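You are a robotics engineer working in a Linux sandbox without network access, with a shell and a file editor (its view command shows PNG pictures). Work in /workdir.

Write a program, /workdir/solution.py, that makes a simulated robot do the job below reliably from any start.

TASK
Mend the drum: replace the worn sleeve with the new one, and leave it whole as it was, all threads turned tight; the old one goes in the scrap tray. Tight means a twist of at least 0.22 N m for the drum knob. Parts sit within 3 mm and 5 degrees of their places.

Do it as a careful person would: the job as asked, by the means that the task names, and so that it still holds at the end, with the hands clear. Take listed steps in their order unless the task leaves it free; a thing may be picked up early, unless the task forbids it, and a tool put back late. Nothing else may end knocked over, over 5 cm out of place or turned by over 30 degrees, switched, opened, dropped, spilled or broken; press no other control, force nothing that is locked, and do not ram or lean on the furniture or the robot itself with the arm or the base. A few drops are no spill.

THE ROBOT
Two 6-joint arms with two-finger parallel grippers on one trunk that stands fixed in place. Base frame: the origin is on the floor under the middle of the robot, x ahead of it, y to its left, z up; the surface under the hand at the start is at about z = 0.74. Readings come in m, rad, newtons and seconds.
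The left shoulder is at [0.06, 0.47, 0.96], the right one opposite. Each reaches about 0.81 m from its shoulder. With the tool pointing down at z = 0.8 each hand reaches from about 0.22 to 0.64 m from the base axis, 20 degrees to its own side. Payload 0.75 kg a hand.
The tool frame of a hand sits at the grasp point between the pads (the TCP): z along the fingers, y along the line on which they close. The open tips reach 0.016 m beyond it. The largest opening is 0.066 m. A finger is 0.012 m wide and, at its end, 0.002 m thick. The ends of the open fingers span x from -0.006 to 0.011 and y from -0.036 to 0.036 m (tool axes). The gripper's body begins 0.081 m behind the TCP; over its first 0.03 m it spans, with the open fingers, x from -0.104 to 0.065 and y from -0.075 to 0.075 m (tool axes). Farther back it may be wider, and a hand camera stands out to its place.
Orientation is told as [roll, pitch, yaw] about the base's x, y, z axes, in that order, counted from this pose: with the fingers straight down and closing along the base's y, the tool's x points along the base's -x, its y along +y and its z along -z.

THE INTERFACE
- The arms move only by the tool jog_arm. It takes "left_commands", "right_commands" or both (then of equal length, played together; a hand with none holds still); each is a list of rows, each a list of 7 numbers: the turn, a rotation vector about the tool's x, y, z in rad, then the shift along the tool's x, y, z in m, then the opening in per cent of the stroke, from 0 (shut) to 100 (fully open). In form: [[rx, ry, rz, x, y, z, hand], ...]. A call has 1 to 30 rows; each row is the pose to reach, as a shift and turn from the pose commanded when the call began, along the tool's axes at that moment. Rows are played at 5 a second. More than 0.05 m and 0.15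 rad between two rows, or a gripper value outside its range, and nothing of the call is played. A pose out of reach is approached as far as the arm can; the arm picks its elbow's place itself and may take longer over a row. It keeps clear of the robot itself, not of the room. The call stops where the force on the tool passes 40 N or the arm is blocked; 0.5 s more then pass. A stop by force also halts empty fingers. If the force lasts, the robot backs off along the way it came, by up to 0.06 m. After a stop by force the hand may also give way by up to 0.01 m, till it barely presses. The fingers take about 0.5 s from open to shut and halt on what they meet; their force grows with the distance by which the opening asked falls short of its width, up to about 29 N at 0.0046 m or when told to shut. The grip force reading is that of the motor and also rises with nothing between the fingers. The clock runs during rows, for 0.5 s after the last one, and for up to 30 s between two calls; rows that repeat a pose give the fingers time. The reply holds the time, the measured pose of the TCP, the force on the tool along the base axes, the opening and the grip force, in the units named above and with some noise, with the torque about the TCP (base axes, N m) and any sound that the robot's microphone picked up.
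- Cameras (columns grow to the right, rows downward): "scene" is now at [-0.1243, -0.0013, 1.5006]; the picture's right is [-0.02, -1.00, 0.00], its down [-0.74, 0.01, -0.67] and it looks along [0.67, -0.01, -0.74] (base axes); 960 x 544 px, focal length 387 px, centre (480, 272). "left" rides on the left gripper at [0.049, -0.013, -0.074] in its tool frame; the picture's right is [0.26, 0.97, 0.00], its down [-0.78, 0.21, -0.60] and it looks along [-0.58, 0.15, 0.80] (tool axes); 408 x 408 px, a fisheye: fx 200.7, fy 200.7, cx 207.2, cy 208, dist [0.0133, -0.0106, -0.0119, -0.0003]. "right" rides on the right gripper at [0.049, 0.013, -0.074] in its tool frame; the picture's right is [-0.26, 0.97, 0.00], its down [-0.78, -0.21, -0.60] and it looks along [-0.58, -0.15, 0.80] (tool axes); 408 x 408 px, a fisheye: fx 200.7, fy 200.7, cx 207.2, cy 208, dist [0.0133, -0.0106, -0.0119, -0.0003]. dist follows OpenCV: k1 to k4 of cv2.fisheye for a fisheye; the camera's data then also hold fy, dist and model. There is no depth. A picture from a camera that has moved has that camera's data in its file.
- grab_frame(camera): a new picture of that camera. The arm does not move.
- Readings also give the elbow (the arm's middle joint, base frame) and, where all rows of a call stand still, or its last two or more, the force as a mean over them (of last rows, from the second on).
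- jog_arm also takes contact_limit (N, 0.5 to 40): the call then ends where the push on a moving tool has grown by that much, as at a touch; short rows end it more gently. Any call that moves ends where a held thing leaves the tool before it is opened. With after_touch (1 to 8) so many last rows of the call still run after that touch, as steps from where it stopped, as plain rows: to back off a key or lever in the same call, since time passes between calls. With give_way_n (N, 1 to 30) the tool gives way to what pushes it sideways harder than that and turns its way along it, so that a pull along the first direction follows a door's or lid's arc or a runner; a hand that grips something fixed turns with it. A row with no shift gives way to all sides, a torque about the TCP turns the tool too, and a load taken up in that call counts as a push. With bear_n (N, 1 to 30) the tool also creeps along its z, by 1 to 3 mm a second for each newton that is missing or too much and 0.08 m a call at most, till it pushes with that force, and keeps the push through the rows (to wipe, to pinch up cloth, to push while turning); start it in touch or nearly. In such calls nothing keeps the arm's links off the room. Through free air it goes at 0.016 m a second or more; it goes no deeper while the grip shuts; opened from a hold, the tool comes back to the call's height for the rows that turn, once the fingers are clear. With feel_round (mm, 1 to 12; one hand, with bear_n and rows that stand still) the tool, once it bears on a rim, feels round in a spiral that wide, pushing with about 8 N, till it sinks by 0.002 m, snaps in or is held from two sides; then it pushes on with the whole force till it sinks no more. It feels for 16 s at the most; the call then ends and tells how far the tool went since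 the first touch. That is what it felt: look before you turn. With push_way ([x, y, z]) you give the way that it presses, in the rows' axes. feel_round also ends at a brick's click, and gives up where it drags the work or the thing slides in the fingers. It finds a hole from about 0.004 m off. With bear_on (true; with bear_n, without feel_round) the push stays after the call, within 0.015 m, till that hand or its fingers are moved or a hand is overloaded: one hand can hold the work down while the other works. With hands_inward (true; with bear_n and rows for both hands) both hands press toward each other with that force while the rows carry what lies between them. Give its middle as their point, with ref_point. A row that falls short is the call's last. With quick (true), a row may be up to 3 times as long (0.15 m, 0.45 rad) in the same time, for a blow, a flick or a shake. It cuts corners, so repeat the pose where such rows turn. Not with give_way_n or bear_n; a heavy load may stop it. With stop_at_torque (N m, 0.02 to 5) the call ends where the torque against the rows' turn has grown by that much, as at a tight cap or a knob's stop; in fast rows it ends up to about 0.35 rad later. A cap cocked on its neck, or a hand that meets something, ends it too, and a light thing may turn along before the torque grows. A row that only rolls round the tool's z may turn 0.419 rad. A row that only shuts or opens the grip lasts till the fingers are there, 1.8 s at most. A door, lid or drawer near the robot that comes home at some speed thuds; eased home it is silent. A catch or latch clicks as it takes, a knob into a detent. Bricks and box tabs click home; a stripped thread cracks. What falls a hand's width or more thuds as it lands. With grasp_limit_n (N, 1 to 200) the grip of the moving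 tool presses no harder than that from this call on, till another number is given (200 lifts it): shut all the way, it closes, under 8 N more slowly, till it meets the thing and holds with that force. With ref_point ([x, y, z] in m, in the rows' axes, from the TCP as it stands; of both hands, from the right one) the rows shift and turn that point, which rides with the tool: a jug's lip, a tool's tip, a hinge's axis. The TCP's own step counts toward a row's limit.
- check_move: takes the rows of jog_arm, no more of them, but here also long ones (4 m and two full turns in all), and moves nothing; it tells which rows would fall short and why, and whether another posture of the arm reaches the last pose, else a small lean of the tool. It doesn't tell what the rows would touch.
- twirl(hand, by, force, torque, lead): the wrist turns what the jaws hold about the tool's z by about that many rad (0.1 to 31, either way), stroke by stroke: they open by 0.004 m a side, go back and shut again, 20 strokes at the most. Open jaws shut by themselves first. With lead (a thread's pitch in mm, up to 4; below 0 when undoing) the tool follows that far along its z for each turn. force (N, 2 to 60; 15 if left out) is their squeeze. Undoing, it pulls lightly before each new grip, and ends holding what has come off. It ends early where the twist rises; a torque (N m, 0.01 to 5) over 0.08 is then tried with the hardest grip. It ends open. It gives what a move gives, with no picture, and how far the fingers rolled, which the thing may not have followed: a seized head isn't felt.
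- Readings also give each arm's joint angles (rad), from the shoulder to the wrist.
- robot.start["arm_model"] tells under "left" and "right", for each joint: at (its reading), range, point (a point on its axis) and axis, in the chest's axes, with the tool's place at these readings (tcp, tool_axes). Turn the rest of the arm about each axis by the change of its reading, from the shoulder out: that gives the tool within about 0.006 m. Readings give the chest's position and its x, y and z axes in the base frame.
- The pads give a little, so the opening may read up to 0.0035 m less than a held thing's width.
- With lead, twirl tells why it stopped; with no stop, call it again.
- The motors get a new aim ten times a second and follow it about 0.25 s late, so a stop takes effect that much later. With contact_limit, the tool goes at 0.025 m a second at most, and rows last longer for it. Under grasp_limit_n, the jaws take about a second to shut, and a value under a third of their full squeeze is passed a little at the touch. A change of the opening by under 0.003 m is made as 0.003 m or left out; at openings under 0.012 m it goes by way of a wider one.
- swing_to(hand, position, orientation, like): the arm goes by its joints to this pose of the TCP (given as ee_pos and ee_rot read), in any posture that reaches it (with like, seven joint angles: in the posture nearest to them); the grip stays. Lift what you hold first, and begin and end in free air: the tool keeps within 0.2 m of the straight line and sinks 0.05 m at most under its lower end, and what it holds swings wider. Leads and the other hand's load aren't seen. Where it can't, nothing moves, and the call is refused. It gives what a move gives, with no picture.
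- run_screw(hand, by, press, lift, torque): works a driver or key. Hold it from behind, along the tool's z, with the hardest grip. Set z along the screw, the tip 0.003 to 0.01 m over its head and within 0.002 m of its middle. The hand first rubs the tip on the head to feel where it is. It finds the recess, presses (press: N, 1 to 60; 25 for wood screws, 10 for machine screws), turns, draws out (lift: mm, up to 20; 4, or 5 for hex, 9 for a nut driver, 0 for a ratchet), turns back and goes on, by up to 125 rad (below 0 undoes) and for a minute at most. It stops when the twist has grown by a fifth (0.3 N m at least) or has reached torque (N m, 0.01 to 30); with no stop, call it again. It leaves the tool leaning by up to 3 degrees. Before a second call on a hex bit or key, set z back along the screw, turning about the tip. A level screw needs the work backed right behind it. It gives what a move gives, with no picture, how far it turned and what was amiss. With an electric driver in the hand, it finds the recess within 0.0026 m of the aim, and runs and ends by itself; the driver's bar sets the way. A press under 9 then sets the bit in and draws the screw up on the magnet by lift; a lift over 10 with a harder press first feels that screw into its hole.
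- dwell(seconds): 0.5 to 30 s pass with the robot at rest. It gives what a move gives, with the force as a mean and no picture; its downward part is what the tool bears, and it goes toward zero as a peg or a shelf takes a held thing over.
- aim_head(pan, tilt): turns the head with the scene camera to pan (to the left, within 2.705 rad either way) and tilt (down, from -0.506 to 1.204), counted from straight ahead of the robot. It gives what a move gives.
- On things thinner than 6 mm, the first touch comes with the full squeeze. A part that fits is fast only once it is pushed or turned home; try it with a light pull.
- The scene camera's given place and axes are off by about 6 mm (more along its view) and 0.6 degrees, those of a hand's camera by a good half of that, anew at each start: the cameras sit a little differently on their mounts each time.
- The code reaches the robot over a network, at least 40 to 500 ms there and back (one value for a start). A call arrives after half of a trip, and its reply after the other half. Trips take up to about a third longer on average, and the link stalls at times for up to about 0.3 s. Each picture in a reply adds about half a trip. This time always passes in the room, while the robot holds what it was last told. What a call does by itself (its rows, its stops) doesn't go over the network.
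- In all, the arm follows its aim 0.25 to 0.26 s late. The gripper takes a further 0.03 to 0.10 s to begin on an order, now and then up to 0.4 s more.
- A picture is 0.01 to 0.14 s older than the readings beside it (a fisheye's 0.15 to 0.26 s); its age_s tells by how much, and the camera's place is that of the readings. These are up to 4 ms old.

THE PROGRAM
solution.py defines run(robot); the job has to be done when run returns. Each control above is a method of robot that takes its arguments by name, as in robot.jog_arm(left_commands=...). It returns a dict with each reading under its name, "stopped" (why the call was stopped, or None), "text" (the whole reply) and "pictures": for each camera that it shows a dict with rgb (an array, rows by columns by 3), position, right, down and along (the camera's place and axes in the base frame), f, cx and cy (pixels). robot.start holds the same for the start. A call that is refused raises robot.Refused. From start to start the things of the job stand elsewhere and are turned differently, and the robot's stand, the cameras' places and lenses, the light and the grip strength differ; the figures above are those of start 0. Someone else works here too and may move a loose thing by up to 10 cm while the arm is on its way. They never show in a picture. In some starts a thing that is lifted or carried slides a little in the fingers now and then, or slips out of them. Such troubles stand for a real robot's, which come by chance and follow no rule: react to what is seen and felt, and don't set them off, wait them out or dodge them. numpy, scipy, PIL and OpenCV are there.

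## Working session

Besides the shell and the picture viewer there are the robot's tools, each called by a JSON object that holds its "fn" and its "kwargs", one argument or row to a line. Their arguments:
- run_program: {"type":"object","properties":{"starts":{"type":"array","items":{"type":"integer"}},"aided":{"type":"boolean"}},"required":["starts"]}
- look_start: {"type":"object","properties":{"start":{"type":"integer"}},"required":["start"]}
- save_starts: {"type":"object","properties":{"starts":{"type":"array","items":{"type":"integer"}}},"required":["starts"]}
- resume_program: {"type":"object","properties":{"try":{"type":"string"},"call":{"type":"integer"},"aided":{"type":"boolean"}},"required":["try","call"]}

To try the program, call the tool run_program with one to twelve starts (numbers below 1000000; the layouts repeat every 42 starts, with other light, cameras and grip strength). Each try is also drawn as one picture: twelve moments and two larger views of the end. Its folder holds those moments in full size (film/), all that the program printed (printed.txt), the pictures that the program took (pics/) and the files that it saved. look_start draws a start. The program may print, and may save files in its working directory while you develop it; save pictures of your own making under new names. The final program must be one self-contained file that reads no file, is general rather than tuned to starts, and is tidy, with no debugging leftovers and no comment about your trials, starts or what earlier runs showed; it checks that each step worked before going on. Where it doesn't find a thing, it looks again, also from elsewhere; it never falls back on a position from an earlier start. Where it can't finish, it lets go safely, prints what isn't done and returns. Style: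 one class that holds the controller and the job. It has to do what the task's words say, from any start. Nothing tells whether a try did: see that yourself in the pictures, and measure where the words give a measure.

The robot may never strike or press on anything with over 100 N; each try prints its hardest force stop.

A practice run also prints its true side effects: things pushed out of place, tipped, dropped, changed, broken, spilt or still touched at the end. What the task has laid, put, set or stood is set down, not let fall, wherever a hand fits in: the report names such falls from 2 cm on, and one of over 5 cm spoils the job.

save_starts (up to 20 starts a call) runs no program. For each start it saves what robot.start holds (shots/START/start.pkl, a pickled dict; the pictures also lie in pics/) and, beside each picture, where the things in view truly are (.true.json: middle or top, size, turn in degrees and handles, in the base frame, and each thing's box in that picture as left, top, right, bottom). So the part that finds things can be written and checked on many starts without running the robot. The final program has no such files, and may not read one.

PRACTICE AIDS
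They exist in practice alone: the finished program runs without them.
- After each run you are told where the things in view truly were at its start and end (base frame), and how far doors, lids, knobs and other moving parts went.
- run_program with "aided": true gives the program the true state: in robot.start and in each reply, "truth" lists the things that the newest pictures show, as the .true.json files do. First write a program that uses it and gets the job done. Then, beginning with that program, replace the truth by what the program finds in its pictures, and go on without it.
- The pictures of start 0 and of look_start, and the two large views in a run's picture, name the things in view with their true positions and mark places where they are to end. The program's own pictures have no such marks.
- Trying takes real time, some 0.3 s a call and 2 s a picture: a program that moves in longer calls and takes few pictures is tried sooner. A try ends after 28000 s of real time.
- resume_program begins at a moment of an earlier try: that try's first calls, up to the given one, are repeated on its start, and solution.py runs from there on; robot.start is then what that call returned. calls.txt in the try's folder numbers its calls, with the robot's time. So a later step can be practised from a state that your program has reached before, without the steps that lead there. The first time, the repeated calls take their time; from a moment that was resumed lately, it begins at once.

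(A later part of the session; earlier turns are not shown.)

```bash
cd /workdir && wc -l src/* && cat src/0_head.py src/1_kin.py
```

```text
  187 src/0_head.py
   92 src/1_kin.py
  129 src/2_motion.py
  276 src/3_vision.py
  137 src/4_plan.py
  342 src/5_job.py
   46 src/9_dev.py
 1209 total
"""Replace the worn sleeve of a sanding drum that stands on its setting post."""
from types import SimpleNamespace as Bag

import cv2
import numpy as np
from scipy.spatial.transform import Rotation

UP = np.array([0.0, 0.0, 1.0])
FLAT = np.array([1.0, 1.0, 0.0])
DOWN = np.diag([-1.0, 1.0, -1.0])       # the tool's axes with the fingers straight down
JOINTS = [0, 1, 3, 4, 5, 6]             # the readings that belong to real joints
STROKE = 0.066
TABLE_Z = 0.74
MAT_Z = 0.75
MAT_HALF = np.array([0.1627, 0.338])
TRAVEL_Z = MAT_Z + 0.19                 # from here on a held part clears the post
SPINDLE_Z = MAT_Z + 0.132
TRAY_HALF = np.array([0.06, 0.05])
TRAY_FLOOR = 0.004
PITCH = 0.0015
THREAD = 0.0095                         # how far the knob rises till it is free
TIGHT = 0.47                            # the twist to read, in N m: the 0.22 asked for, the wrist's friction and a margin
LEANS = (0.0, 0.15, 0.3, 0.45, 0.6, 0.75, 0.9)

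# Points on the open fingers and on the gripper's body, in the tool's frame.
HAND = np.array([[x, side * y, z] for side in (-1, 1) for x in (-0.015, 0.015)
                 for y, z in ((0.036, 0.016), (0.047, -0.01), (0.06, -0.04))]
                + [[x, y, -0.075] for x in np.linspace(-0.104, 0.07, 7) for y in np.linspace(-0.075, 0.075, 5)])

# Middle and half range of each colour as (ln R/G, ln B/G, ln G), counted from the mat's colour, and whether it glares.
TINTS = {
    "mat": (0.0, 0.0, -0.2, 0.08, 0.08, 0.9, 0),
    "grey": (0.1, 0.13, 0.1, 0.08, 0.07, 0.8, 1),
    "alloy": (0.12, 0.11, 0.35, 0.08, 0.07, 0.55, 1),
    "dark": (0.14, 0.09, -0.75, 0.09, 0.09, 0.7, 0),
    "yellow": (0.24, -0.46, 0.1, 0.28, 0.4, 1.1, 1),
    "red": (0.72, -0.1, -0.9, 0.36, 0.2, 1.4, 0),
    "blue": (-0.19, 0.42, -0.6, 0.2, 0.2, 1.3, 0),
    "tan": (0.24, -0.12, -0.4, 0.12, 0.14, 0.8, 0),
}
GLARE = np.float32([0, 0, 3])           # stands for the colour of what is too bright for the camera


def turn(vector):
    return Rotation.from_rotvec(vector).as_matrix()


def turn_of(matrix):
    return Rotation.from_matrix(matrix).as_rotvec()


def unit(v):
    return v / (np.linalg.norm(v, axis=-1, keepdims=True) + 1e-12)


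def size(v):
    return np.linalg.norm(v, axis=-1)


def lean_of(R):
    return np.arcsin(min(size(R[:2, 2]), 1))


def wrap(angle, period=2 * np.pi):
    return (angle + period / 2) % period - period / 2


def grid(*ticks):
    return np.stack(np.meshgrid(*ticks), -1).reshape(-1, len(ticks))


def ring(radius, z, count=48, lobes=0.0):
    angle = np.arange(count) * 2 * np.pi / count
    radius = radius + lobes * np.cos(6 * angle)
    return np.c_[radius * np.cos(angle), radius * np.sin(angle), np.full(count, z)]


def oblong(half, z, step):
    corners = np.c_[np.array([[1, 1], [-1, 1], [-1, -1], [1, -1], [1, 1]]) * half, np.full(5, z)]
    return np.vstack([np.linspace(a, b, int(size(b - a) / step), endpoint=False) for a, b in zip(corners, corners[1:])])


def rim(points, face, tint):
    """Edge points round a loop; face is 1 for a top edge, -1 for a bottom edge, 0 if it is always seen."""
    along = unit(np.roll(points, -1, 0) - np.roll(points, 1, 0))
    return np.c_[points, along, np.cross(along, UP), np.tile(np.r_[face * UP, TINTS[tint]], (len(points), 1))]


def flank(points, heights, tint):
    """Edge points on a wall, seen where the wall turns out of sight."""
    out = np.cross(unit(np.roll(points, -1, 0) - points), UP)
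    rest = np.c_[0 * out + UP, out, np.roll(out, 1, 0), np.tile(TINTS[tint], (len(points), 1))]
    return np.vstack([np.c_[points + UP * z, rest] for z in heights])


def outline(*edges):
    points, along, wall, face, tint = np.split(np.vstack(edges), [3, 6, 9, 12], 1)
    return Bag(points=points, along=along, wall=wall, face=face, tint=tint)


def likeness(tint, colours):
    middle, span, glares = np.split(np.float32(tint), [3, 6], -1)
    near = 1 / (1 + np.square(np.square((colours - middle) / span)).sum(-1))
    return np.where(colours[..., 2] == GLARE[2], glares[..., 0], near)


def make_thing(name, radius, upright, *toppled, **figures):
    """A thing and the ways in which it can lie. Each way tells its shape about its middle, and:

    half: the middle's height; period: the turn that repeats it; pinch: how far over the middle the pads take it;
    width: their opening then; tilt: its turn away from upright; righting: the turn that tips it back.
    Of a part of the drum, seat is the middle's height on the post, and entry that where it first meets the post.
    """
    upright = dict(dict(tilt=0.0, righting=0.0, period=0.0), **upright)
    return Bag(name=name, radius=radius, lies=[upright] + [dict(upright, **lie) for lie in toppled], **upright,
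               **figures, p=None, R=np.eye(3), place="mat", fallen=False)


def make_post():
    return make_thing("post", 0.062, dict(
        half=0.01, edges=outline(rim(ring(0.0618, 0.0, 72), 0, "grey")),
        patches=[(ring(0.057, 0.001, 24), "grey"), (ring(0.018, 0.1, 12), "dark")]))


def make_tray():
    return make_thing("scrap tray", size(TRAY_HALF), dict(
        half=0.014, period=np.pi, edges=outline(rim(oblong(TRAY_HALF, 0.014, 0.006), 0, "grey")),
        patches=[(np.vstack([oblong(TRAY_HALF - 0.004, 0.014, 0.014), ring(0.02, 0.014, 8)]), "grey")]))


def make_knob():
    star, hub = ring(0.0187, 0.0, 72, 0.0023), ring(0.011, 0.0, 36)
    upright = dict(half=0.0115, period=np.pi / 3, pinch=0.001, width=0.0353,
                   edges=outline(rim(star + UP * 0.0115, 1, "dark"), rim(star, -1, "dark"),
                                 rim(ring(0.0076, 0.0127, 36), 0, "yellow")),
                   patches=[(ring(0.017, 0.01, 24, 0.0023), "dark"), (ring(0.004, 0.0127, 6), "yellow")])
    toppled = dict(width=0.042,
                   edges=outline(rim(star + UP * 0.0055, 1, "dark"), rim(star - UP * 0.007, -1, "dark"),
                                 rim(hub - UP * 0.0175, -1, "dark"), flank(star, (-0.004, -0.001, 0.002), "dark"),
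                                 flank(hub, (-0.016, -0.014, -0.012), "dark")),
                   patches=[(np.vstack([ring(0.017, z, 12, 0.0023) for z in (-0.005, 0.004)]
                                       + [ring(radius, -0.016, 8) for radius in (0.005, 0.009)]), "dark")])
    return make_thing("knob", 0.021, upright,
                      dict(tilt=0.75, righting=0.7, half=0.016, period=2 * np.pi, width=0.039),
                      dict(toppled, tilt=np.pi / 2, righting=1.05, half=0.018, period=2 * np.pi, pinch=-0.003),
                      dict(toppled, tilt=np.pi, righting=1.35, half=0.0055, pinch=0.002),
                      seat=0.1305, entry=0.1435, squeeze=200)


def make_flange():
    return make_thing("flange", 0.027, dict(
        half=0.005, pinch=0.0025, width=0.0525,
        edges=outline(rim(ring(0.0271, 0.005), 0, "alloy"), rim(ring(0.0065, 0.005, 16)[::-1], 0, "alloy")),
        patches=[(np.vstack([ring(0.0245, 0.005, 20), ring(0.014, 0.005, 8)]), "alloy")]),
        seat=0.114, entry=0.137, squeeze=200)


def make_sleeve(name, tint, seat):
    outer = [rim(ring(0.0258, face * 0.019), face, tint) for face in (1, -1)]
    inner = [rim(ring(0.0239, face * 0.019, 36)[::-1], face, tint) for face in (1, -1)]
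    upright = dict(half=0.019, pinch=0.002, width=0.049, edges=outline(*outer, *inner),
                   patches=[(np.vstack([ring(0.024, z, 14) for z in (-0.017, 0, 0.017)]), tint)])
    lying = dict(tilt=np.pi / 2, righting=1.05, half=0.0258, period=np.pi, pinch=-0.004,
                 edges=outline(*outer, flank(ring(0.0258, 0.0, 24), np.linspace(-0.015, 0.015, 9), tint)))
    return make_thing(name, 0.0255, upright, lying, seat=seat, entry=0.128, squeeze=15)


class DrumMender:
    """The controller and the job. Places are kept in a frame that is tied to the green mat."""

    def __init__(self, robot):
        self.robot = robot
        self.arms = [self.make_arm(name) for name in ("left", "right")]
        self.take(robot.start)
        for arm in self.arms:
            arm.aim = arm.q - self.slack(arm, arm.q)[0]
        self.mat = make_thing("mat", size(MAT_HALF), dict(
            period=np.pi, edges=outline(rim(oblong(MAT_HALF, 0.0, 0.011), 0, "mat"))))
        self.post, self.tray, self.knob, self.flange = make_post(), make_tray(), make_knob(), make_flange()
        self.blue = make_sleeve("blue sleeve", "blue", 0.089)
        self.worn = make_sleeve("worn sleeve", "tan", 0.051)
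        self.new = make_sleeve("new sleeve", "red", 0.051)
        self.things = [self.post, self.tray, self.knob, self.flange, self.blue, self.worn, self.new]
        for thing in (self.knob, self.flange, self.blue, self.worn):
            thing.place = "post"
        self.fitter = None              # the arm that works at the post

    # ------------------------------------------------------------------ the arms' model

    def make_arm(self, name):
        model = self.robot.start["arm_model"][name]
        chest = np.array(self.robot.start["chest position"])
        points, tcp = np.array(model["point"])[JOINTS] + chest, np.array(model["tcp"]) + chest
        spread = np.r_[[0.012] * 3, 0.005, 0.005, 0.02, [0.02] * 3, [0.05] * 3, 0.03, 0.03, 0.005, 0.005]
        bones = size(points[2] - points[1]), size(points[4] - points[2])
        return Bag(name=name, at=np.array(model["at"])[JOINTS], limits=np.array(model["range"])[JOINTS],
                   points=points, axes=unit(np.array(model["axis"])[JOINTS]), tcp=tcp,
                   tool=turn(turn_of(np.array(model["tool_axes"]).T)), hand=size(tcp - points[4]),
                   bones=bones, bias=np.zeros(len(spread)), doubt=np.diag(spread ** 2), play=np.zeros(6),
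                   opening=100.0, load=None, parked=False)

    @staticmethod
    def forward(arm, q):
        """The tool's place and axes, the Jacobian and the joints' places."""
        R, t, axes, points = np.eye(3), np.zeros(3), [], []
        for Q, axis, point in zip(turn(arm.axes * (q - arm.at)[:, None]), arm.axes, arm.points):
            axes.append(R @ axis)
            points.append(R @ point + t)
            R, t = R @ Q, t + R @ (point - Q @ point)
        p = R @ arm.tcp + t
        return p, R @ arm.tool, np.c_[np.cross(axes, p - np.array(points)), axes].T, points

    def inverse(self, arm, p, R, q):
        for _ in range(40):
            p0, R0, J, _ = self.forward(arm, q)
            miss = np.r_[p - p0, turn_of(R @ R0.T)]
            if np.abs(miss).max() < 2e-5:
                break
            step = np.linalg.solve(J.T @ J + 1e-5 * np.eye(6), J.T @ miss)
            q = np.clip(q + step * min(1.0, 0.3 / np.abs(step).max()), *arm.limits.T)
        return q

    def levers(self, arm, q):
        """How far the hand's weight hangs out from the shoulder and from the elbow."""
        p, _, _, points = self.forward(arm, q)
        return size(((p + points[4]) / 2 - points[1:3]) * FLAT)

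    @staticmethod
    def stand_basis(p):
        basis = np.eye(6)
        basis[:3, 3:] = np.cross(np.eye(3), p - [0.4, 0.1, MAT_Z]).T
        return basis

    def error_basis(self, arm, q):
        """How offsets of the stand, the joints and the hand, and the arm's sag move the tool from where it is read."""
        p, R, J, _ = self.forward(arm, q)
        return np.c_[self.stand_basis(p), J, J[:, 1:3] * self.levers(arm, q), np.r_[np.zeros((3, 2)), R[:, :2]]]

    def slack(self, arm, q):
        """Middle and half width of the band in which friction lets each joint rest off its aim."""
        lever = self.levers(arm, q)[0]
        return (np.array([0, 0.051 * lever, 0.006, 0, 0.001, 0]),
                np.array([0.004, 0.045 * lever, 0.007, 0.003, 0.004, 0.003]))

    def pose(self, arm):
        """Where the tool truly is."""
        error = self.error_basis(arm, arm.q) @ arm.bias + arm.play
        return arm.read[0] + error[:3], turn(error[3:]) @ arm.read[1]

    def joints_for(self, arm, p, R, q):
        for _ in range(2):
            error = self.error_basis(arm, q) @ arm.bias + arm.play
            read = p - error[:3], turn(-error[3:]) @ R
            stretch = read[0] - arm.hand * read[1][:, 2] - arm.points[1]
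            q = self.inverse(arm, read[0] - unit(stretch) * max(size(stretch) - sum(arm.bones) + 0.002, 0), read[1], q)
        return q

    def overreach(self, arm, p, R):
        """By how much a pose lies beyond easy reach. In a nearly straight arm, friction reads as a large force."""
        shoulder = arm.points[1] + self.stand_basis(arm.points[1])[:3] @ arm.bias[:6]
        return size(p - arm.hand * R[:, 2] - shoulder) - sum(arm.bones) + 0.033

    @staticmethod
    def wrist_bend(arm, p, R):
        """The angle by which the tool hangs down from the forearm. A nearly straight wrist can't be steered."""
        way, (upper, fore) = p - arm.hand * R[:, 2] - arm.points[1], arm.bones
        dip = np.arccos(np.clip((way @ way + fore ** 2 - upper ** 2) / (2 * size(way) * fore), -1, 1))
        return np.arcsin(unit(way)[2]) - dip - np.arctan2(R[2, 2], R[:, 2] @ unit(way * FLAT))

    def take(self, reply):
        for arm in self.arms:
            arm.read = (np.array(reply[arm.name + "_ee_pos"]),
                        Rotation.from_euler("xyz", reply[arm.name + "_ee_rot"]).as_matrix() @ DOWN)
            q = np.array(reply[arm.name + "_joint angles"])[JOINTS]
            arm.q = np.clip(self.inverse(arm, *arm.read, q), q - 0.003, q + 0.003)
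            arm.width = reply[arm.name + "_width"]
            arm.push = reply[arm.name + "_wrist_force"][2]
            arm.twist = reply[arm.name + "_torque"][2]
```

```bash
cd /workdir && cat src/2_motion.py src/3_vision.py
```

```text
    # ------------------------------------------------------------------ motion

    def play(self, arm, rows, aims, **options):
        """Play rows, which stand for these joint aims; False if they were stopped."""
        rows = [[*map(float, row), arm.opening] for row in rows]
        try:
            reply = self.robot.jog_arm(**{arm.name + "_commands": rows}, **options)
        except self.robot.Refused as refusal:
            raise LookupError(f"a move was refused: {refusal}") from None
        self.take(reply)
        if not reply["stopped"]:
            arm.aim = aims[-1]
        elif "measured" in reply["stopped"]:
            arm.aim = arm.q
        else:
            way = np.vstack([np.linspace(a, b, 100) for a, b in zip([arm.aim, *aims], aims)])
            arm.aim = way[size(way + self.slack(arm, arm.q)[0] - arm.q).argmin()]
        self.heard(arm, reply)  #DEV
        if arm.load and ("left the tool" in (reply["stopped"] or "") or arm.width < arm.load.width - 0.012):
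            thing, arm.load = arm.load, None
            thing.place = "lost"
            raise LookupError(f"the {thing.name} slipped out of the fingers")
        return not reply["stopped"]

    def send(self, arm, aims, **options):
        p0, R0 = self.forward(arm, arm.aim)[:2]
        poses = [self.forward(arm, aim)[:2] for aim in aims]
        return self.play(arm, [np.r_[turn_of(R0.T @ R), R0.T @ (p - p0)] for p, R in poses], aims, **options)

    def follow(self, arm, poses, free=True, **options):
        """Go through true poses. Each joint is aimed ahead by its sag and its friction."""
        q = arm.q
        lead = arm.aim + self.slack(arm, q)[0] - q
        aims, run = [arm.aim], np.zeros(6)
        for p, R in poses:
            last, q = q, self.joints_for(arm, p, R, q)
            sag, band = self.slack(arm, q)
            run = np.where(run * (q - last) >= 0, run, 0) + q - last
            wanted = np.where(np.abs(run) > 0.001, np.sign(run) * band, np.clip(lead, -band, band))
            lead = lead + np.clip(wanted - lead, -0.03, 0.03)
            if np.abs(wanted - lead).max() > 1e-6:
                aims.append(last + lead - sag)
                lead = lead + np.clip(wanted - lead, -0.03, 0.03)
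            (p0, R0), (p1, R1) = (self.forward(arm, aim)[:2] for aim in (aims[-1], q + lead - sag))
            count = int(max(size(p1 - p0) / 0.048, size(turn_of(R1 @ R0.T)) / 0.145)) + 1
            aims += list(np.linspace(aims[-1], q + lead - sag, count + 1)[1:])
        for first in range(1, len(aims), 24):
            if not self.send(arm, aims[first:first + 24], **options):
                return False
        if free:
            arm.aim = np.where(np.abs(run) > 0.001, (arm.aim + arm.q + lead - sag) / 2, arm.aim)
        return True

    @staticmethod
    def line(start, end, step):
        shift, spin = end[0] - start[0], turn_of(end[1] @ start[1].T)
        count = int(max(size(shift) / step, size(spin) / 0.09)) + 1
        return [(start[0] + shift * k, turn(spin * k) @ start[1]) for k in np.arange(1, count + 1) / count]

    def move(self, arm, p, R, step=0.01, **options):
        return self.follow(arm, self.line(self.pose(arm), (p, R), step), **options)

    def nudge(self, arm, rise):
        """Pull up or press down from where the tool is; returns how far it rose."""
        p, R = self.pose(arm)
        self.move(arm, p + UP * rise, R, step=0.004, free=False)
        return self.pose(arm)[0][2] - p[2]

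    def settle(self, arm, p, R, within=0.001):
        for _ in range(5):
            miss = self.pose(arm)[0] - p
            if size(miss[:2]) < within and abs(miss[2]) < 0.0015 and size(turn_of(R @ self.pose(arm)[1].T)) < 0.02:
                break
            self.move(arm, p, R)
        if size(self.pose(arm)[0] - p) > 0.006:
            raise LookupError("the hand did not get to its place")

    def travel(self, arm, p, R):
        """Go to a pose, or as near as the arm reaches, passing over everything on the mat."""
        for other in self.arms:
            if other is not arm and not other.parked:
                self.park(other)
        arm.parked = False
        self.fly(arm, p, R)

    def fly(self, arm, p, R):
        def in_reach(p, R):
            while self.overreach(arm, p, R) > 0:
                p = p - 0.002 * unit((p - arm.points[1]) * FLAT)
            return p, R

        for _ in range(3):
            p0, R0 = self.pose(arm)
            stops = [(p, R)]
            if size((in_reach(p, R)[0] - p0) * FLAT) > 0.025 or size(turn_of(R @ R0.T)) > 0.4:
                a, b = (np.maximum(end, [-1, -1, TRAVEL_Z]) for end in (p0, p))
                roll = (self.roll_of(arm, p0, R0) + self.roll_of(arm, p, R)) / 2
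                halfway = self.attitude(arm, (a + b) / 2, roll, (lean_of(R0) + lean_of(R)) / 2)
                stops = [(a, R0), ((a + b) / 2, halfway), (b, R), (p, R)]
            poses = [(p0, R0)]
            for stop in stops:
                poses += self.line(poses[-1], in_reach(*stop), 0.025)
            if self.follow(arm, poses[1:]):
                return
        raise RuntimeError(f"the {arm.name} arm is blocked")

    def park(self, arm):
        p = arm.points[1] + [0.27, 0, 0.12]
        self.fly(arm, p, self.attitude(arm, p))
        arm.parked = True

    def grip(self, arm, width, **options):
        arm.opening = float(np.clip(100 * width / STROKE, 0, 100))
        self.play(arm, [np.zeros(6)], [arm.aim], **options)

    def release(self, arm, width=STROKE):
        arm.load = None
        self.grip(arm, width)

    @staticmethod
    def attitude(arm, p, roll=0.0, lean=0.0):
        """The tool pointing down at p, rolled from the way out from the shoulder and leaning away from its camera."""
        x, y, _ = p - arm.points[1]
        return turn(UP * (np.arctan2(y, x) + roll)) @ turn([0, -lean, 0]) @ DOWN

    def roll_of(self, arm, p, R):
        x, y, _ = R[:, 1] @ self.attitude(arm, p)
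        return np.arctan2(x, y)

    # ------------------------------------------------------------------ pictures

    def snap(self, camera):
        """Take a picture after a pause: it is older than its readings, and must not show the last move."""
        self.take(self.robot.dwell(seconds=0.5))
        pic = self.robot.grab_frame(camera=camera)["pictures"][camera]
        return Bag(rgb=cv2.GaussianBlur(np.float32(pic["rgb"]) / 255, (0, 0), 0.6), p=np.array(pic["position"]),
                   R=turn(turn_of(np.array([pic["right"], pic["down"], pic["along"]]).T)),
                   f=pic["f"], centre=np.array([pic["cx"], pic["cy"]]), mat_colour=np.zeros(3, np.float32),
                   dist=np.r_[pic["dist"][::-1], 1] if "dist" in pic else None)

    @staticmethod
    def project(view, points, eye=None):
        p, R = eye or (view.p, view.R)
        x, y, z = np.moveaxis((points - p) @ R, -1, 0)
        if view.dist is None:
            scale = view.f / np.maximum(z, 1e-3)
        else:
            r = np.hypot(x, y) + 1e-12
            angle = np.arctan2(r, z)
            scale = view.f * angle * np.polyval(view.dist, np.minimum(angle, 1.25) ** 2) / r
        return np.stack([x * scale, y * scale], -1) + view.centre

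    @staticmethod
    def sample(view, uv):
        flat = np.float32(uv).reshape(len(uv), -1, 2)
        return cv2.remap(view.rgb, flat, None, cv2.INTER_LINEAR).reshape(*uv.shape[:-1], 3)

    @staticmethod
    def colours(view, rgb):
        colours = np.log(rgb + 0.02) @ np.float32([[1, 0, 0], [-1, -1, 1], [0, 1, 0]]) - view.mat_colour
        return np.where((rgb.max(-1, keepdims=True) > 0.96) & (rgb.min(-1, keepdims=True) > 0.72), GLARE, colours)

    def colours_at(self, view, points):
        return self.colours(view, self.sample(view, self.project(view, points)))

    @staticmethod
    def is_green(colours):
        red, blue, light = np.moveaxis(colours, -1, 0)
        return (red + blue < -0.11) & (red < 0.03) & (blue < 0.12) & (light < -0.2) & (light > -2)

    def match(self, view, points, tint, axis=-1):
        return likeness(TINTS[tint], self.colours_at(view, points)).mean(axis)

    def fit(self, view, edges, eye_for, spread, reaches, weigh, start=0.0):
        """Lay edges on the picture. eye_for(x) is the camera's pose in their frame, spread the doubt about x.

        Each round seeks, up to its reach in pixels, the steps in colour that weigh(inside, outside) favours.
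        """
        prior = np.linalg.inv(spread) if np.ndim(spread) == 2 else np.diag(np.asarray(spread) ** -2.0)
        x, each = np.zeros(len(prior)) + start, np.arange(len(edges.points))
        for reach in reaches:
            eye = eye_for(x)
            uv, ahead, beyond = (self.project(view, edges.points + 1e-4 * way, eye)
                                 for way in (0, edges.along, edges.wall + edges.face))
            normals = unit(ahead - uv) @ [[0, 1], [-1, 0]]
            normals *= np.sign((normals * (beyond - uv)).sum(1))[:, None]
            sight = eye[0] - edges.points
            shown = (edges.wall * sight).sum(1) * (edges.face * sight).sum(1) <= 0
            shown &= unit(-sight) @ eye[1][:, 2] > 0.5

            t = np.arange(-reach - 2.5, reach + 2.51, 0.5)
            strip = self.sample(view, uv[:, None] + t[:, None] * normals[:, None])
            jump, colours = size(strip[:, 6:-4] - strip[:, 4:-6]), self.colours(view, strip)
            peak = np.pad((jump[:, 1:-1] >= jump[:, :-2]) & (jump[:, 1:-1] >= jump[:, 2:]), ((0, 0), (1, 1)))
            score = jump * peak * weigh(colours[:, :-10], colours[:, 10:])
            best = np.clip(score.argmax(1), 1, jump.shape[1] - 2)
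            a, b, c = (jump[each, best + k] for k in (-1, 0, 1))
            found = shown & (score[each, best] > 0.008)
            offsets = np.where(found, t[best + 5] + 0.25 * (a - c) / np.minimum(a - 2 * b + c, -1e-6), 0)

            J = np.array([((self.project(view, edges.points, eye_for(x + nudge)) - uv) * normals).sum(1)
                          for nudge in np.eye(len(x)) * 1e-5]).T / 1e-5
            step = np.zeros(len(x))
            for scale in np.maximum(reach * np.array([0.6, 0.4, 0.25, 0.15, 0.15]), 0.4):
                weight = found / (1 + ((J @ step - offsets) / scale) ** 2) / 0.7 ** 2
                info = J.T @ (J * weight[:, None]) + prior
                step = np.linalg.solve(info, J.T @ (weight * offsets) - prior @ x)
            x = x + step
        good = found & (np.abs(J @ step - offsets) < 1.0)
        self.last_fit = Bag(uv=uv[shown], hit=(uv + offsets[:, None] * normals)[good])  #DEV
        return Bag(x=x, doubt=np.linalg.inv(info), count=good.sum(), quality=good.sum() / max(shown.sum(), 0.3 * len(shown)))

    def calibrate_mount(self, arm):
        """Find how the camera sits on the hand from the outline of the open fingers."""
        view = self.snap(arm.name)
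        p, R = arm.read[1].T @ (view.p - arm.read[0]), arm.read[1].T @ view.R
        finger = np.array([[13.8, 13.4, -10], [8.5, 2.3, 16], [8.4, 0, 16], [-1, 0, 16], [-17.7, 4.6, -30]]) / 1000
        stretches = (0, np.linspace(0, 0.85, 14)), (2, np.linspace(0.25, 0.75, 5)), (3, np.linspace(0.08, 1, 16))
        points, along = [], []
        for side in (-1, 1):
            corners = (finger + [0, arm.width / 2, 0]) * [1, side, 1]
            for k, shares in stretches:
                points += [corners[k] + share * (corners[k + 1] - corners[k]) for share in shares]
                along += [side * unit(corners[k + 1] - corners[k])] * len(shares)
        points, along = np.array(points), np.array(along)
        edges = Bag(points=points, along=along, wall=unit(np.cross(along, p - points)), face=0 * along)

        def eye_for(x):
            return p + x[:3], turn(x[3:]) @ R

        result = self.fit(view, edges, eye_for, [0.003] * 3 + [0.006] * 3, (18, 14, 10, 7, 4, 3), lambda inside, outside: (
            (inside[..., 2] < np.minimum(-0.65, outside[..., 2] - 0.15)) * (1 - 0.8 * self.is_green(inside))))
        arm.mount = eye_for(result.x)
        self.note("mount", result.x * 1e3, result.quality)  #DEV
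        return result.quality > 0.7

    def learn_mat_colour(self, view):
        spots = grid(np.linspace(-0.9, 0.9, 14), np.linspace(-0.9, 0.9, 28)) * MAT_HALF @ self.mat.R[:, :2].T
        colours = self.colours_at(view, self.mat.p + spots)
        green = self.is_green(colours)
        if green.sum() < 12:
            raise LookupError("the mat is out of sight")
        view.mat_colour = np.median(colours[green], 0)

    def fit_mat(self, view, camera_for, spread):
        """Correct the camera's pose, camera_for(x), by the mat's rim; x is a shift and a turn."""
        def eye_for(x):
            p, R = camera_for(x)
            return (p - self.mat.p) @ self.mat.R, self.mat.R.T @ R

        def is_rim(inside, outside):
            return (likeness(TINTS["mat"], inside) > 0.4) & (outside[..., 2] > inside[..., 2] + 0.2)

        def rim_share(x):
            view.p, view.R = camera_for(x)
            return is_rim(self.colours_at(view, inner), self.colours_at(view, outer)).mean()

        def fit_from(start):
            p = camera_for(start)[0]
            sight = unit(border - p)
            clear = np.ones((len(sight), 1), bool)
            for thing in self.things:
                if thing.p is not None:
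                    clear[:, 0] &= size(np.cross(sight, thing.p - p)) > thing.radius + 0.02
            return self.fit(view, self.mat.edges, eye_for, spread, (10, 6, 4, 3),
                            lambda inside, outside: clear & is_rim(inside, outside), start)

        inner, border, outer = (self.mat.p + (self.mat.edges.points + margin * self.mat.edges.wall) @ self.mat.R.T
                                for margin in (-0.012, 0, 0.012))
        starts = [np.zeros(6)]
        view.p, view.R = camera_for(starts[0])
        self.learn_mat_colour(view)
        if np.diag(spread)[3:].max() > 0.015 ** 2:
            starts = sorted(grid(*[[0]] * 3, *[np.linspace(-0.125, 0.125, 11)] * 3), key=rim_share)[-10:]
        result = max(map(fit_from, starts), key=lambda result: result.count)
        view.p, view.R = camera_for(result.x)
        view.fit = result  #DEV
        return result

    def look(self, arm):
        """A picture from the hand. What the mat's rim tells of the hand's true pose goes into the arm's model."""
        view = self.snap(arm.name)
        view.arm = arm
        basis = self.error_basis(arm, arm.q)
        expected = basis @ arm.bias
        spread = basis @ arm.doubt @ basis.T + np.diag(np.r_[[0.0007] * 3, [0.003] * 3] ** 2)

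        def camera_for(x):
            R = turn((expected + x)[3:]) @ arm.read[1]
            return arm.read[0] + (expected + x)[:3] + R @ arm.mount[0], R @ arm.mount[1]

        result = self.fit_mat(view, camera_for, spread)
        gain = arm.doubt @ basis.T @ np.linalg.inv(spread)
        arm.bias = arm.bias + gain @ result.x
        arm.doubt = arm.doubt - gain @ (spread - result.doubt) @ gain.T
        arm.play = expected + result.x - basis @ arm.bias
        return view

    def plumb(self, arm):
        """The knob sits right over the post's foot: a lean just seen between them is an error of the arm's model."""
        basis = self.error_basis(arm, arm.q)
        miss = (arm.play[3:] + np.cross(unit(self.knob.p - self.post.p), UP))[:2]
        tilt = basis[3:5]
        gain = arm.doubt @ tilt.T @ np.linalg.inv(tilt @ arm.doubt @ tilt.T + 0.005 ** 2 * np.eye(2))
        arm.bias, arm.doubt = arm.bias + gain @ miss, arm.doubt - gain @ tilt @ arm.doubt
        arm.play = arm.play - basis @ gain @ miss

    def survey(self):
        """A picture from the head."""
        view = self.snap("scene")
        p, R = view.p, view.R
        self.fit_mat(view, lambda x: (p + x[:3], turn(x[3:]) @ R), np.diag(np.repeat([0.008, 0.012], 3) ** 2))
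        return view

    def find_mat(self):
        """Find the mat by its far edge and its ends, as the robot's stand may hide the near edge."""
        view = self.snap("scene")
        xs, ys = np.arange(0.05, 0.85, 0.002), np.arange(-0.75, 0.75, 0.002)
        spots = grid(xs, ys, [MAT_Z]).reshape(len(ys), len(xs), 3)
        green = self.is_green(cv2.blur(self.colours_at(view, spots), (3, 3)))
        _, labels = cv2.connectedComponents(cv2.morphologyEx(np.uint8(green), cv2.MORPH_OPEN, np.ones((4, 4))))
        if not labels.any():
            return False
        patch = spots[labels == np.bincount(labels[labels > 0]).argmax()]
        R = min((turn(UP * yaw) for yaw in np.arange(-0.5, 0.5, 0.005)), key=lambda R: np.ptp(patch @ R[:, 1]))
        if abs(np.ptp(patch @ R[:, 1]) - 2 * MAT_HALF[1]) > 0.04:
            return False
        p = R @ ((patch @ R).max(0) - np.r_[MAT_HALF, 0])
        fit = self.refine(view, self.mat, p, R, [0.02, 0.02, 0, 0, 0, 0.05], weigh=lambda inside, outside: (
            self.is_green(inside) & (outside[..., 2] > inside[..., 2] + 0.25)))
        self.mat.p, self.mat.R = fit.p, fit.R
        return True

    def mat_margin(self, points):
        return (MAT_HALF - np.abs((points - self.mat.p) @ self.mat.R[:, :2])).min(-1)

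    def resting(self, thing, spots):
        """Where the thing's middle is if it rests at these spots."""
        ground = np.where(self.mat_margin(spots) > 0, MAT_Z, TABLE_Z) + TRAY_FLOOR * (thing.place == "tray")
        return spots * FLAT + np.multiply.outer(ground + thing.half, UP)

    def search(self, view, thing, spots, R):
        """How well the picture suits the thing at each of these spots: its colours there, and others around it."""
        middles, patches = spots[:, None], thing.patches
        if thing.name == "post":
            patches = patches + [(points + UP * (part.seat - thing.half), tint)
                                 for part in self.things if part.place == "post" for points, tint in part.patches]
        scores = [self.match(view, middles + points @ R.T, tint) for points, tint in patches]
        sight = unit(middles - view.p)
        across = unit(np.cross(sight, view.R[:, 0]))
        halo = ring(np.hypot(thing.radius, thing.lies[0]["half"]) + 0.007, 0, 16)
        halo = middles + halo[:, :1] * across + halo[:, 1:2] * np.cross(sight, across)
        score = np.exp(np.log(np.add(scores, 0.05)).mean(0)) * (1 - 0.8 * self.match(view, halo, patches[0][1]))
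        if thing.name != "post" and self.post.p is not None:
            score *= size((spots - self.post.p) * FLAT) > thing.radius + 0.02
        if thing.name in ("knob", "flange"):
            lookalikes = [(self.on_post(height), 0.02) for height in (0.03, 0.06, 0.09, 0.115)] + [(self.tray.p, 0.06)]
            score *= 1 - 0.5 * np.any([size(np.cross(sight[:, 0], p - view.p)) < reach for p, reach in lookalikes], 0)
        return score * np.where(self.mat_margin(spots) > 0, 1, 0.8)

    def refine(self, view, thing, p, R, spread, reaches=(8, 4, 2.5), weigh=None):
        """Fit the thing's edges near a pose; spread is the doubt about its shift and turn."""
        def eye_for(x):
            axes = turn(x[3:]) @ R
            return (view.p - p - x[:3]) @ axes, axes.T @ view.R

        def by_tint(inside, outside):
            tint = thing.edges.tint[:, None]
            return (likeness(tint, inside) > 0.25) * (1.2 - likeness(tint, outside))

        spread = np.maximum(np.multiply(spread, [1] * 5 + [thing.period > 0]), 1e-5)
        result = self.fit(view, thing.edges, eye_for, spread, reaches, weigh or by_tint)
        return Bag(p=p + result.x[:3], R=turn(result.x[3:]) @ R, quality=result.quality, lie={})

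    def candidates(self, view, thing, spots, spread):
        """Fits of the thing, lying as it does, from the best of these spots and of its turns."""
        yaws = np.arange(0, max(thing.period - 0.1, 0.1), max(np.pi / 12, thing.period / 16))
        turns = [turn(UP * yaw) @ turn([thing.tilt, 0, 0]) for yaw in yaws]
        spots = self.resting(thing, spots)
        scores = np.array([self.search(view, thing, spots, R) for R in turns])
        for _ in range(3 + len(turns)):
            k, spot = np.unravel_index(scores.argmax(), scores.shape)
            if scores[k, spot] < 0.2:
                return
            scores[k, size(spots - spots[spot]) < thing.radius] = 0
            fit = self.refine(view, thing, spots[spot], turns[k], spread)
            fit.score = self.search(view, thing, fit.p[None], fit.R)[0]
            sight = view.p - fit.p
            fit.p = fit.p + sight / sight[2] * max(spots[spot, 2] - 0.002 - fit.p[2], 0)
            if min(fit.quality, fit.score) > 0.2 and abs(np.arccos(np.clip(fit.R[2, 2], -1, 1)) - thing.tilt) < 0.38:
                yield fit

    def detect(self, view, thing, around, span):
        """The best fit of the thing within span of a place, or None. A fallen part may lie in any of its ways."""
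        step = thing.radius / 6
        ticks = np.arange(-int(span / step), int(span / step) + 1) * step
        spots = self.resting(thing, around + grid(ticks, ticks, [0]))
        rough = self.match(view, spots[None] + ring(0.7 * thing.radius, 0, 10)[:, None], thing.patches[0][1], axis=0)
        spots = spots[np.argsort(rough + 0.3 * (self.mat_margin(spots) > -0.03) * (rough > 0.2))[-3000:]]
        spread = [step, step, 0.003, 0.06 * thing.fallen, 0.06 * thing.fallen, 0.15]
        fits = [Bag(**dict(vars(fit), lie=lie)) for lie in thing.lies[:None if thing.fallen else 1]
                for fit in self.candidates(view, Bag(**dict(vars(thing), **lie)), spots, spread)]
        self.all_fits = fits  #DEV
        return max(fits, key=lambda fit: fit.quality + fit.score + 0.1 * (fit.lie is thing.lies[0]), default=None)
```

```bash
cd /workdir && cat src/4_plan.py
```

```text
    # ------------------------------------------------------------------ keeping track of the things

    def on_post(self, height):
        return self.post.p + UP * (height - self.post.half)

    def height(self, p):
        return (p - self.on_post(0))[2]

    def record(self, thing, fit):
        if thing is self.post:
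            for part in self.things:
                if part.place == "post":
                    part.p = fit.p + UP * ((part.seat if part.p is None else self.height(part.p)) - thing.half)
        vars(thing).update(fit.lie, p=fit.p, R=fit.R)

    def locate(self, view, thing):
        """Bring the place of a thing up to date; it may have been moved."""
        if thing.place == "post":
            self.locate(view, self.post)
            if thing is not self.knob:
                return
            fit = max((self.refine(view, thing, thing.p, turn(UP * yaw), [0.003, 0.003, 0.003, 0, 0, 0.15], (12, 8, 4, 2.5))
                       for yaw in np.arange(4) * np.pi / 12), key=lambda fit: fit.quality)
        else:
            p = thing.p * FLAT + UP * (MAT_Z + thing.half + TRAY_FLOOR * (thing.place == "tray"))
            fit = self.refine(view, thing, p, thing.R, [0.004, 0.004, 0.002, 0, 0, 0.1])
            if thing is not self.post or fit.quality < 0.55:
                fit = self.detect(view, thing, p, 0.13) or fit
        self.seen(view, thing, fit)  #DEV
        if fit.quality < 0.4:
            raise LookupError(f"the {thing.name} is not where it was")
        self.record(thing, fit)
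        if thing.place == "post" and fit.quality > 0.7 and self.height(thing.p) < thing.seat + THREAD - 0.002:
            self.plumb(view.arm)

    def glance(self):
        """Note what has plainly been moved on the mat."""
        view = self.survey()
        for thing in self.things:
            if thing.place == "mat" and self.search(view, thing, thing.p[None], thing.R)[0] < 0.3:
                fit = self.detect(view, thing, thing.p, 0.13)
                if fit and min(fit.quality, fit.score) > 0.55:
                    self.record(thing, fit)
                    self.seen(view, thing, fit)  #DEV

    def take_stock(self):
        """Find all that stands on the mat with the head's camera."""
        for arm in self.arms:
            if not arm.parked:
                self.park(arm)
        view = self.survey()
        for thing in self.things:
            if thing.place in ("mat", "lost"):
                fit = self.detect(view, thing, self.mat.p + UP * thing.half, 0.4)
                if fit:
                    self.record(thing, fit)
                    thing.place = "mat"
                    self.seen(view, thing, fit)  #DEV
                elif thing.p is None or thing.place == "lost":
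                    raise RuntimeError(f"the {thing.name} is nowhere to be seen")

    def gauge(self, arm, view):
        """Measure how the held part sits in the fingers."""
        thing, (p, R) = arm.load, self.pose(arm)
        fit = self.refine(view, thing, p + R @ thing.held[0], R @ thing.held[1], [0.004] * 3 + [0.04] * 3, (12, 8, 4, 2.5))
        if fit.quality > 0.45:
            thing.held = R.T @ (fit.p - p), R.T @ fit.R
        thing.p = p + R @ thing.held[0]
        self.seen(view, thing, fit)  #DEV

    # ------------------------------------------------------------------ planning

    @staticmethod
    def grasp_point(thing, p, R):
        pad = np.array([0.0 if thing.period else 0.002, 0, 0.01])
        return p + UP * (thing.pinch + 0.006 * size(R[:2, 2])) - R @ pad

    def room_for(self, points, but):
        """The least gap between each of these points and what stands about."""
        gaps = [np.maximum(points[:, 0] - 0.18, points[:, 2] - 0.835)]
        columns = [(t.p, t.radius, t.p[2] + t.half) for t in self.things if t.place == "mat" and t.name not in but]
        if "post" not in but:
            columns.append((self.post.p, 0.03, SPINDLE_Z + 0.012))
        for p, radius, top in columns:
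            gaps.append(np.maximum(size((points - p) * FLAT) - radius, points[:, 2] - top))
        return np.min(gaps, 0)

    def approach(self, arm, thing, p, lean, snap=False, spare=0.0):
        """Tool axes with which the arm can take or leave the thing at p, or None. snap: by the knob's flats."""
        at_post = size((p - self.post.p) * FLAT) < 0.01
        but = [t.name for t in self.things if t is thing or size((t.p - p) * FLAT) < 0.01]
        rolls = np.linspace(-2.4, 2.4, 17)
        if snap and thing.period:
            rolls = wrap(self.roll_of(arm, p, thing.R), thing.period) + np.arange(-2, 3) * thing.period
        for roll in sorted(rolls, key=abs):
            R = self.attitude(arm, p, roll, lean)
            tcp = self.grasp_point(thing, p, R)
            lift = SPINDLE_Z + 0.012 + thing.half - p[2] if at_post else 0.045
            if (max(self.overreach(arm, tcp, R), self.overreach(arm, tcp + UP * lift, R)) < -spare
                    and self.wrist_bend(arm, tcp, self.attitude(arm, p, 0, lean)) > 0.25 + 10 * spare
                    and self.room_for(tcp + HAND @ R.T, but).min() > 0.006 + spare):
                return R
        return None

    def can_serve(self, arm, thing, p, lean, snap=False):
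        return self.approach(arm, thing, p, lean, snap, spare=0.004) is not None

    def free_spots(self, thing, near):
        """Places on the mat with room for the thing and a hand, the nearest first."""
        spots = grid(*[np.arange(0.04 - half, half - 0.039, 0.02) for half in MAT_HALF], [thing.half])
        spots = self.mat.p + spots @ self.mat.R.T
        spots = spots[(self.room_for(spots, [thing.name]) > 0.06) & (size((spots - self.post.p) * FLAT) > 0.135)]
        return spots[np.argsort(size(spots - near))]

    def target(self, thing, goal):
        return self.on_post(thing.seat) if goal == "post" else self.tray.p * FLAT + UP * (MAT_Z + TRAY_FLOOR + thing.half)

    def plan(self, thing, goal):
        """The arm and lean for the thing's next trip, and the spot on the mat where that ends, if it does."""
        ways = [(arm, lean) for lean in LEANS for arm in sorted(self.arms, key=lambda arm: arm is not self.fitter)]
        takers = [(arm, lean) for arm, lean in ways if (thing.place != "post" or arm is self.fitter)
                  and self.can_serve(arm, thing, thing.p, lean, True)]
        last = "tray" if goal == "tray" else "post"
        bringers = [(arm, lean) for arm, lean in ways if (last == "tray" or arm is self.fitter)
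                    and self.can_serve(arm, thing, self.target(thing, last), lean)]
        bringers = [(arm, lean) for arm, lean in bringers if lean <= max(bringers[0][1], 0.65 if last == "tray" else 0.35)]
        for arm, lean in takers:
            if goal != "mat" and any(arm is other and lean == its_lean for other, its_lean in bringers):
                return arm, lean, None
        spots = self.free_spots(thing, self.post.p + [-0.03, 0.06 * np.sign(self.fitter.points[1][1]), 0])
        for pair in sorted(((a, b) for a in takers for b in bringers), key=lambda pair: pair[0][1] + pair[1][1]):
            for spot in spots:
                if all(self.overreach(arm, spot, self.attitude(arm, spot, 0, lean)) < -0.015
                       and self.can_serve(arm, thing, spot, lean) for arm, lean in pair):
                    return *pair[0], spot
        raise RuntimeError(f"there is no way within reach for the {thing.name}")
```

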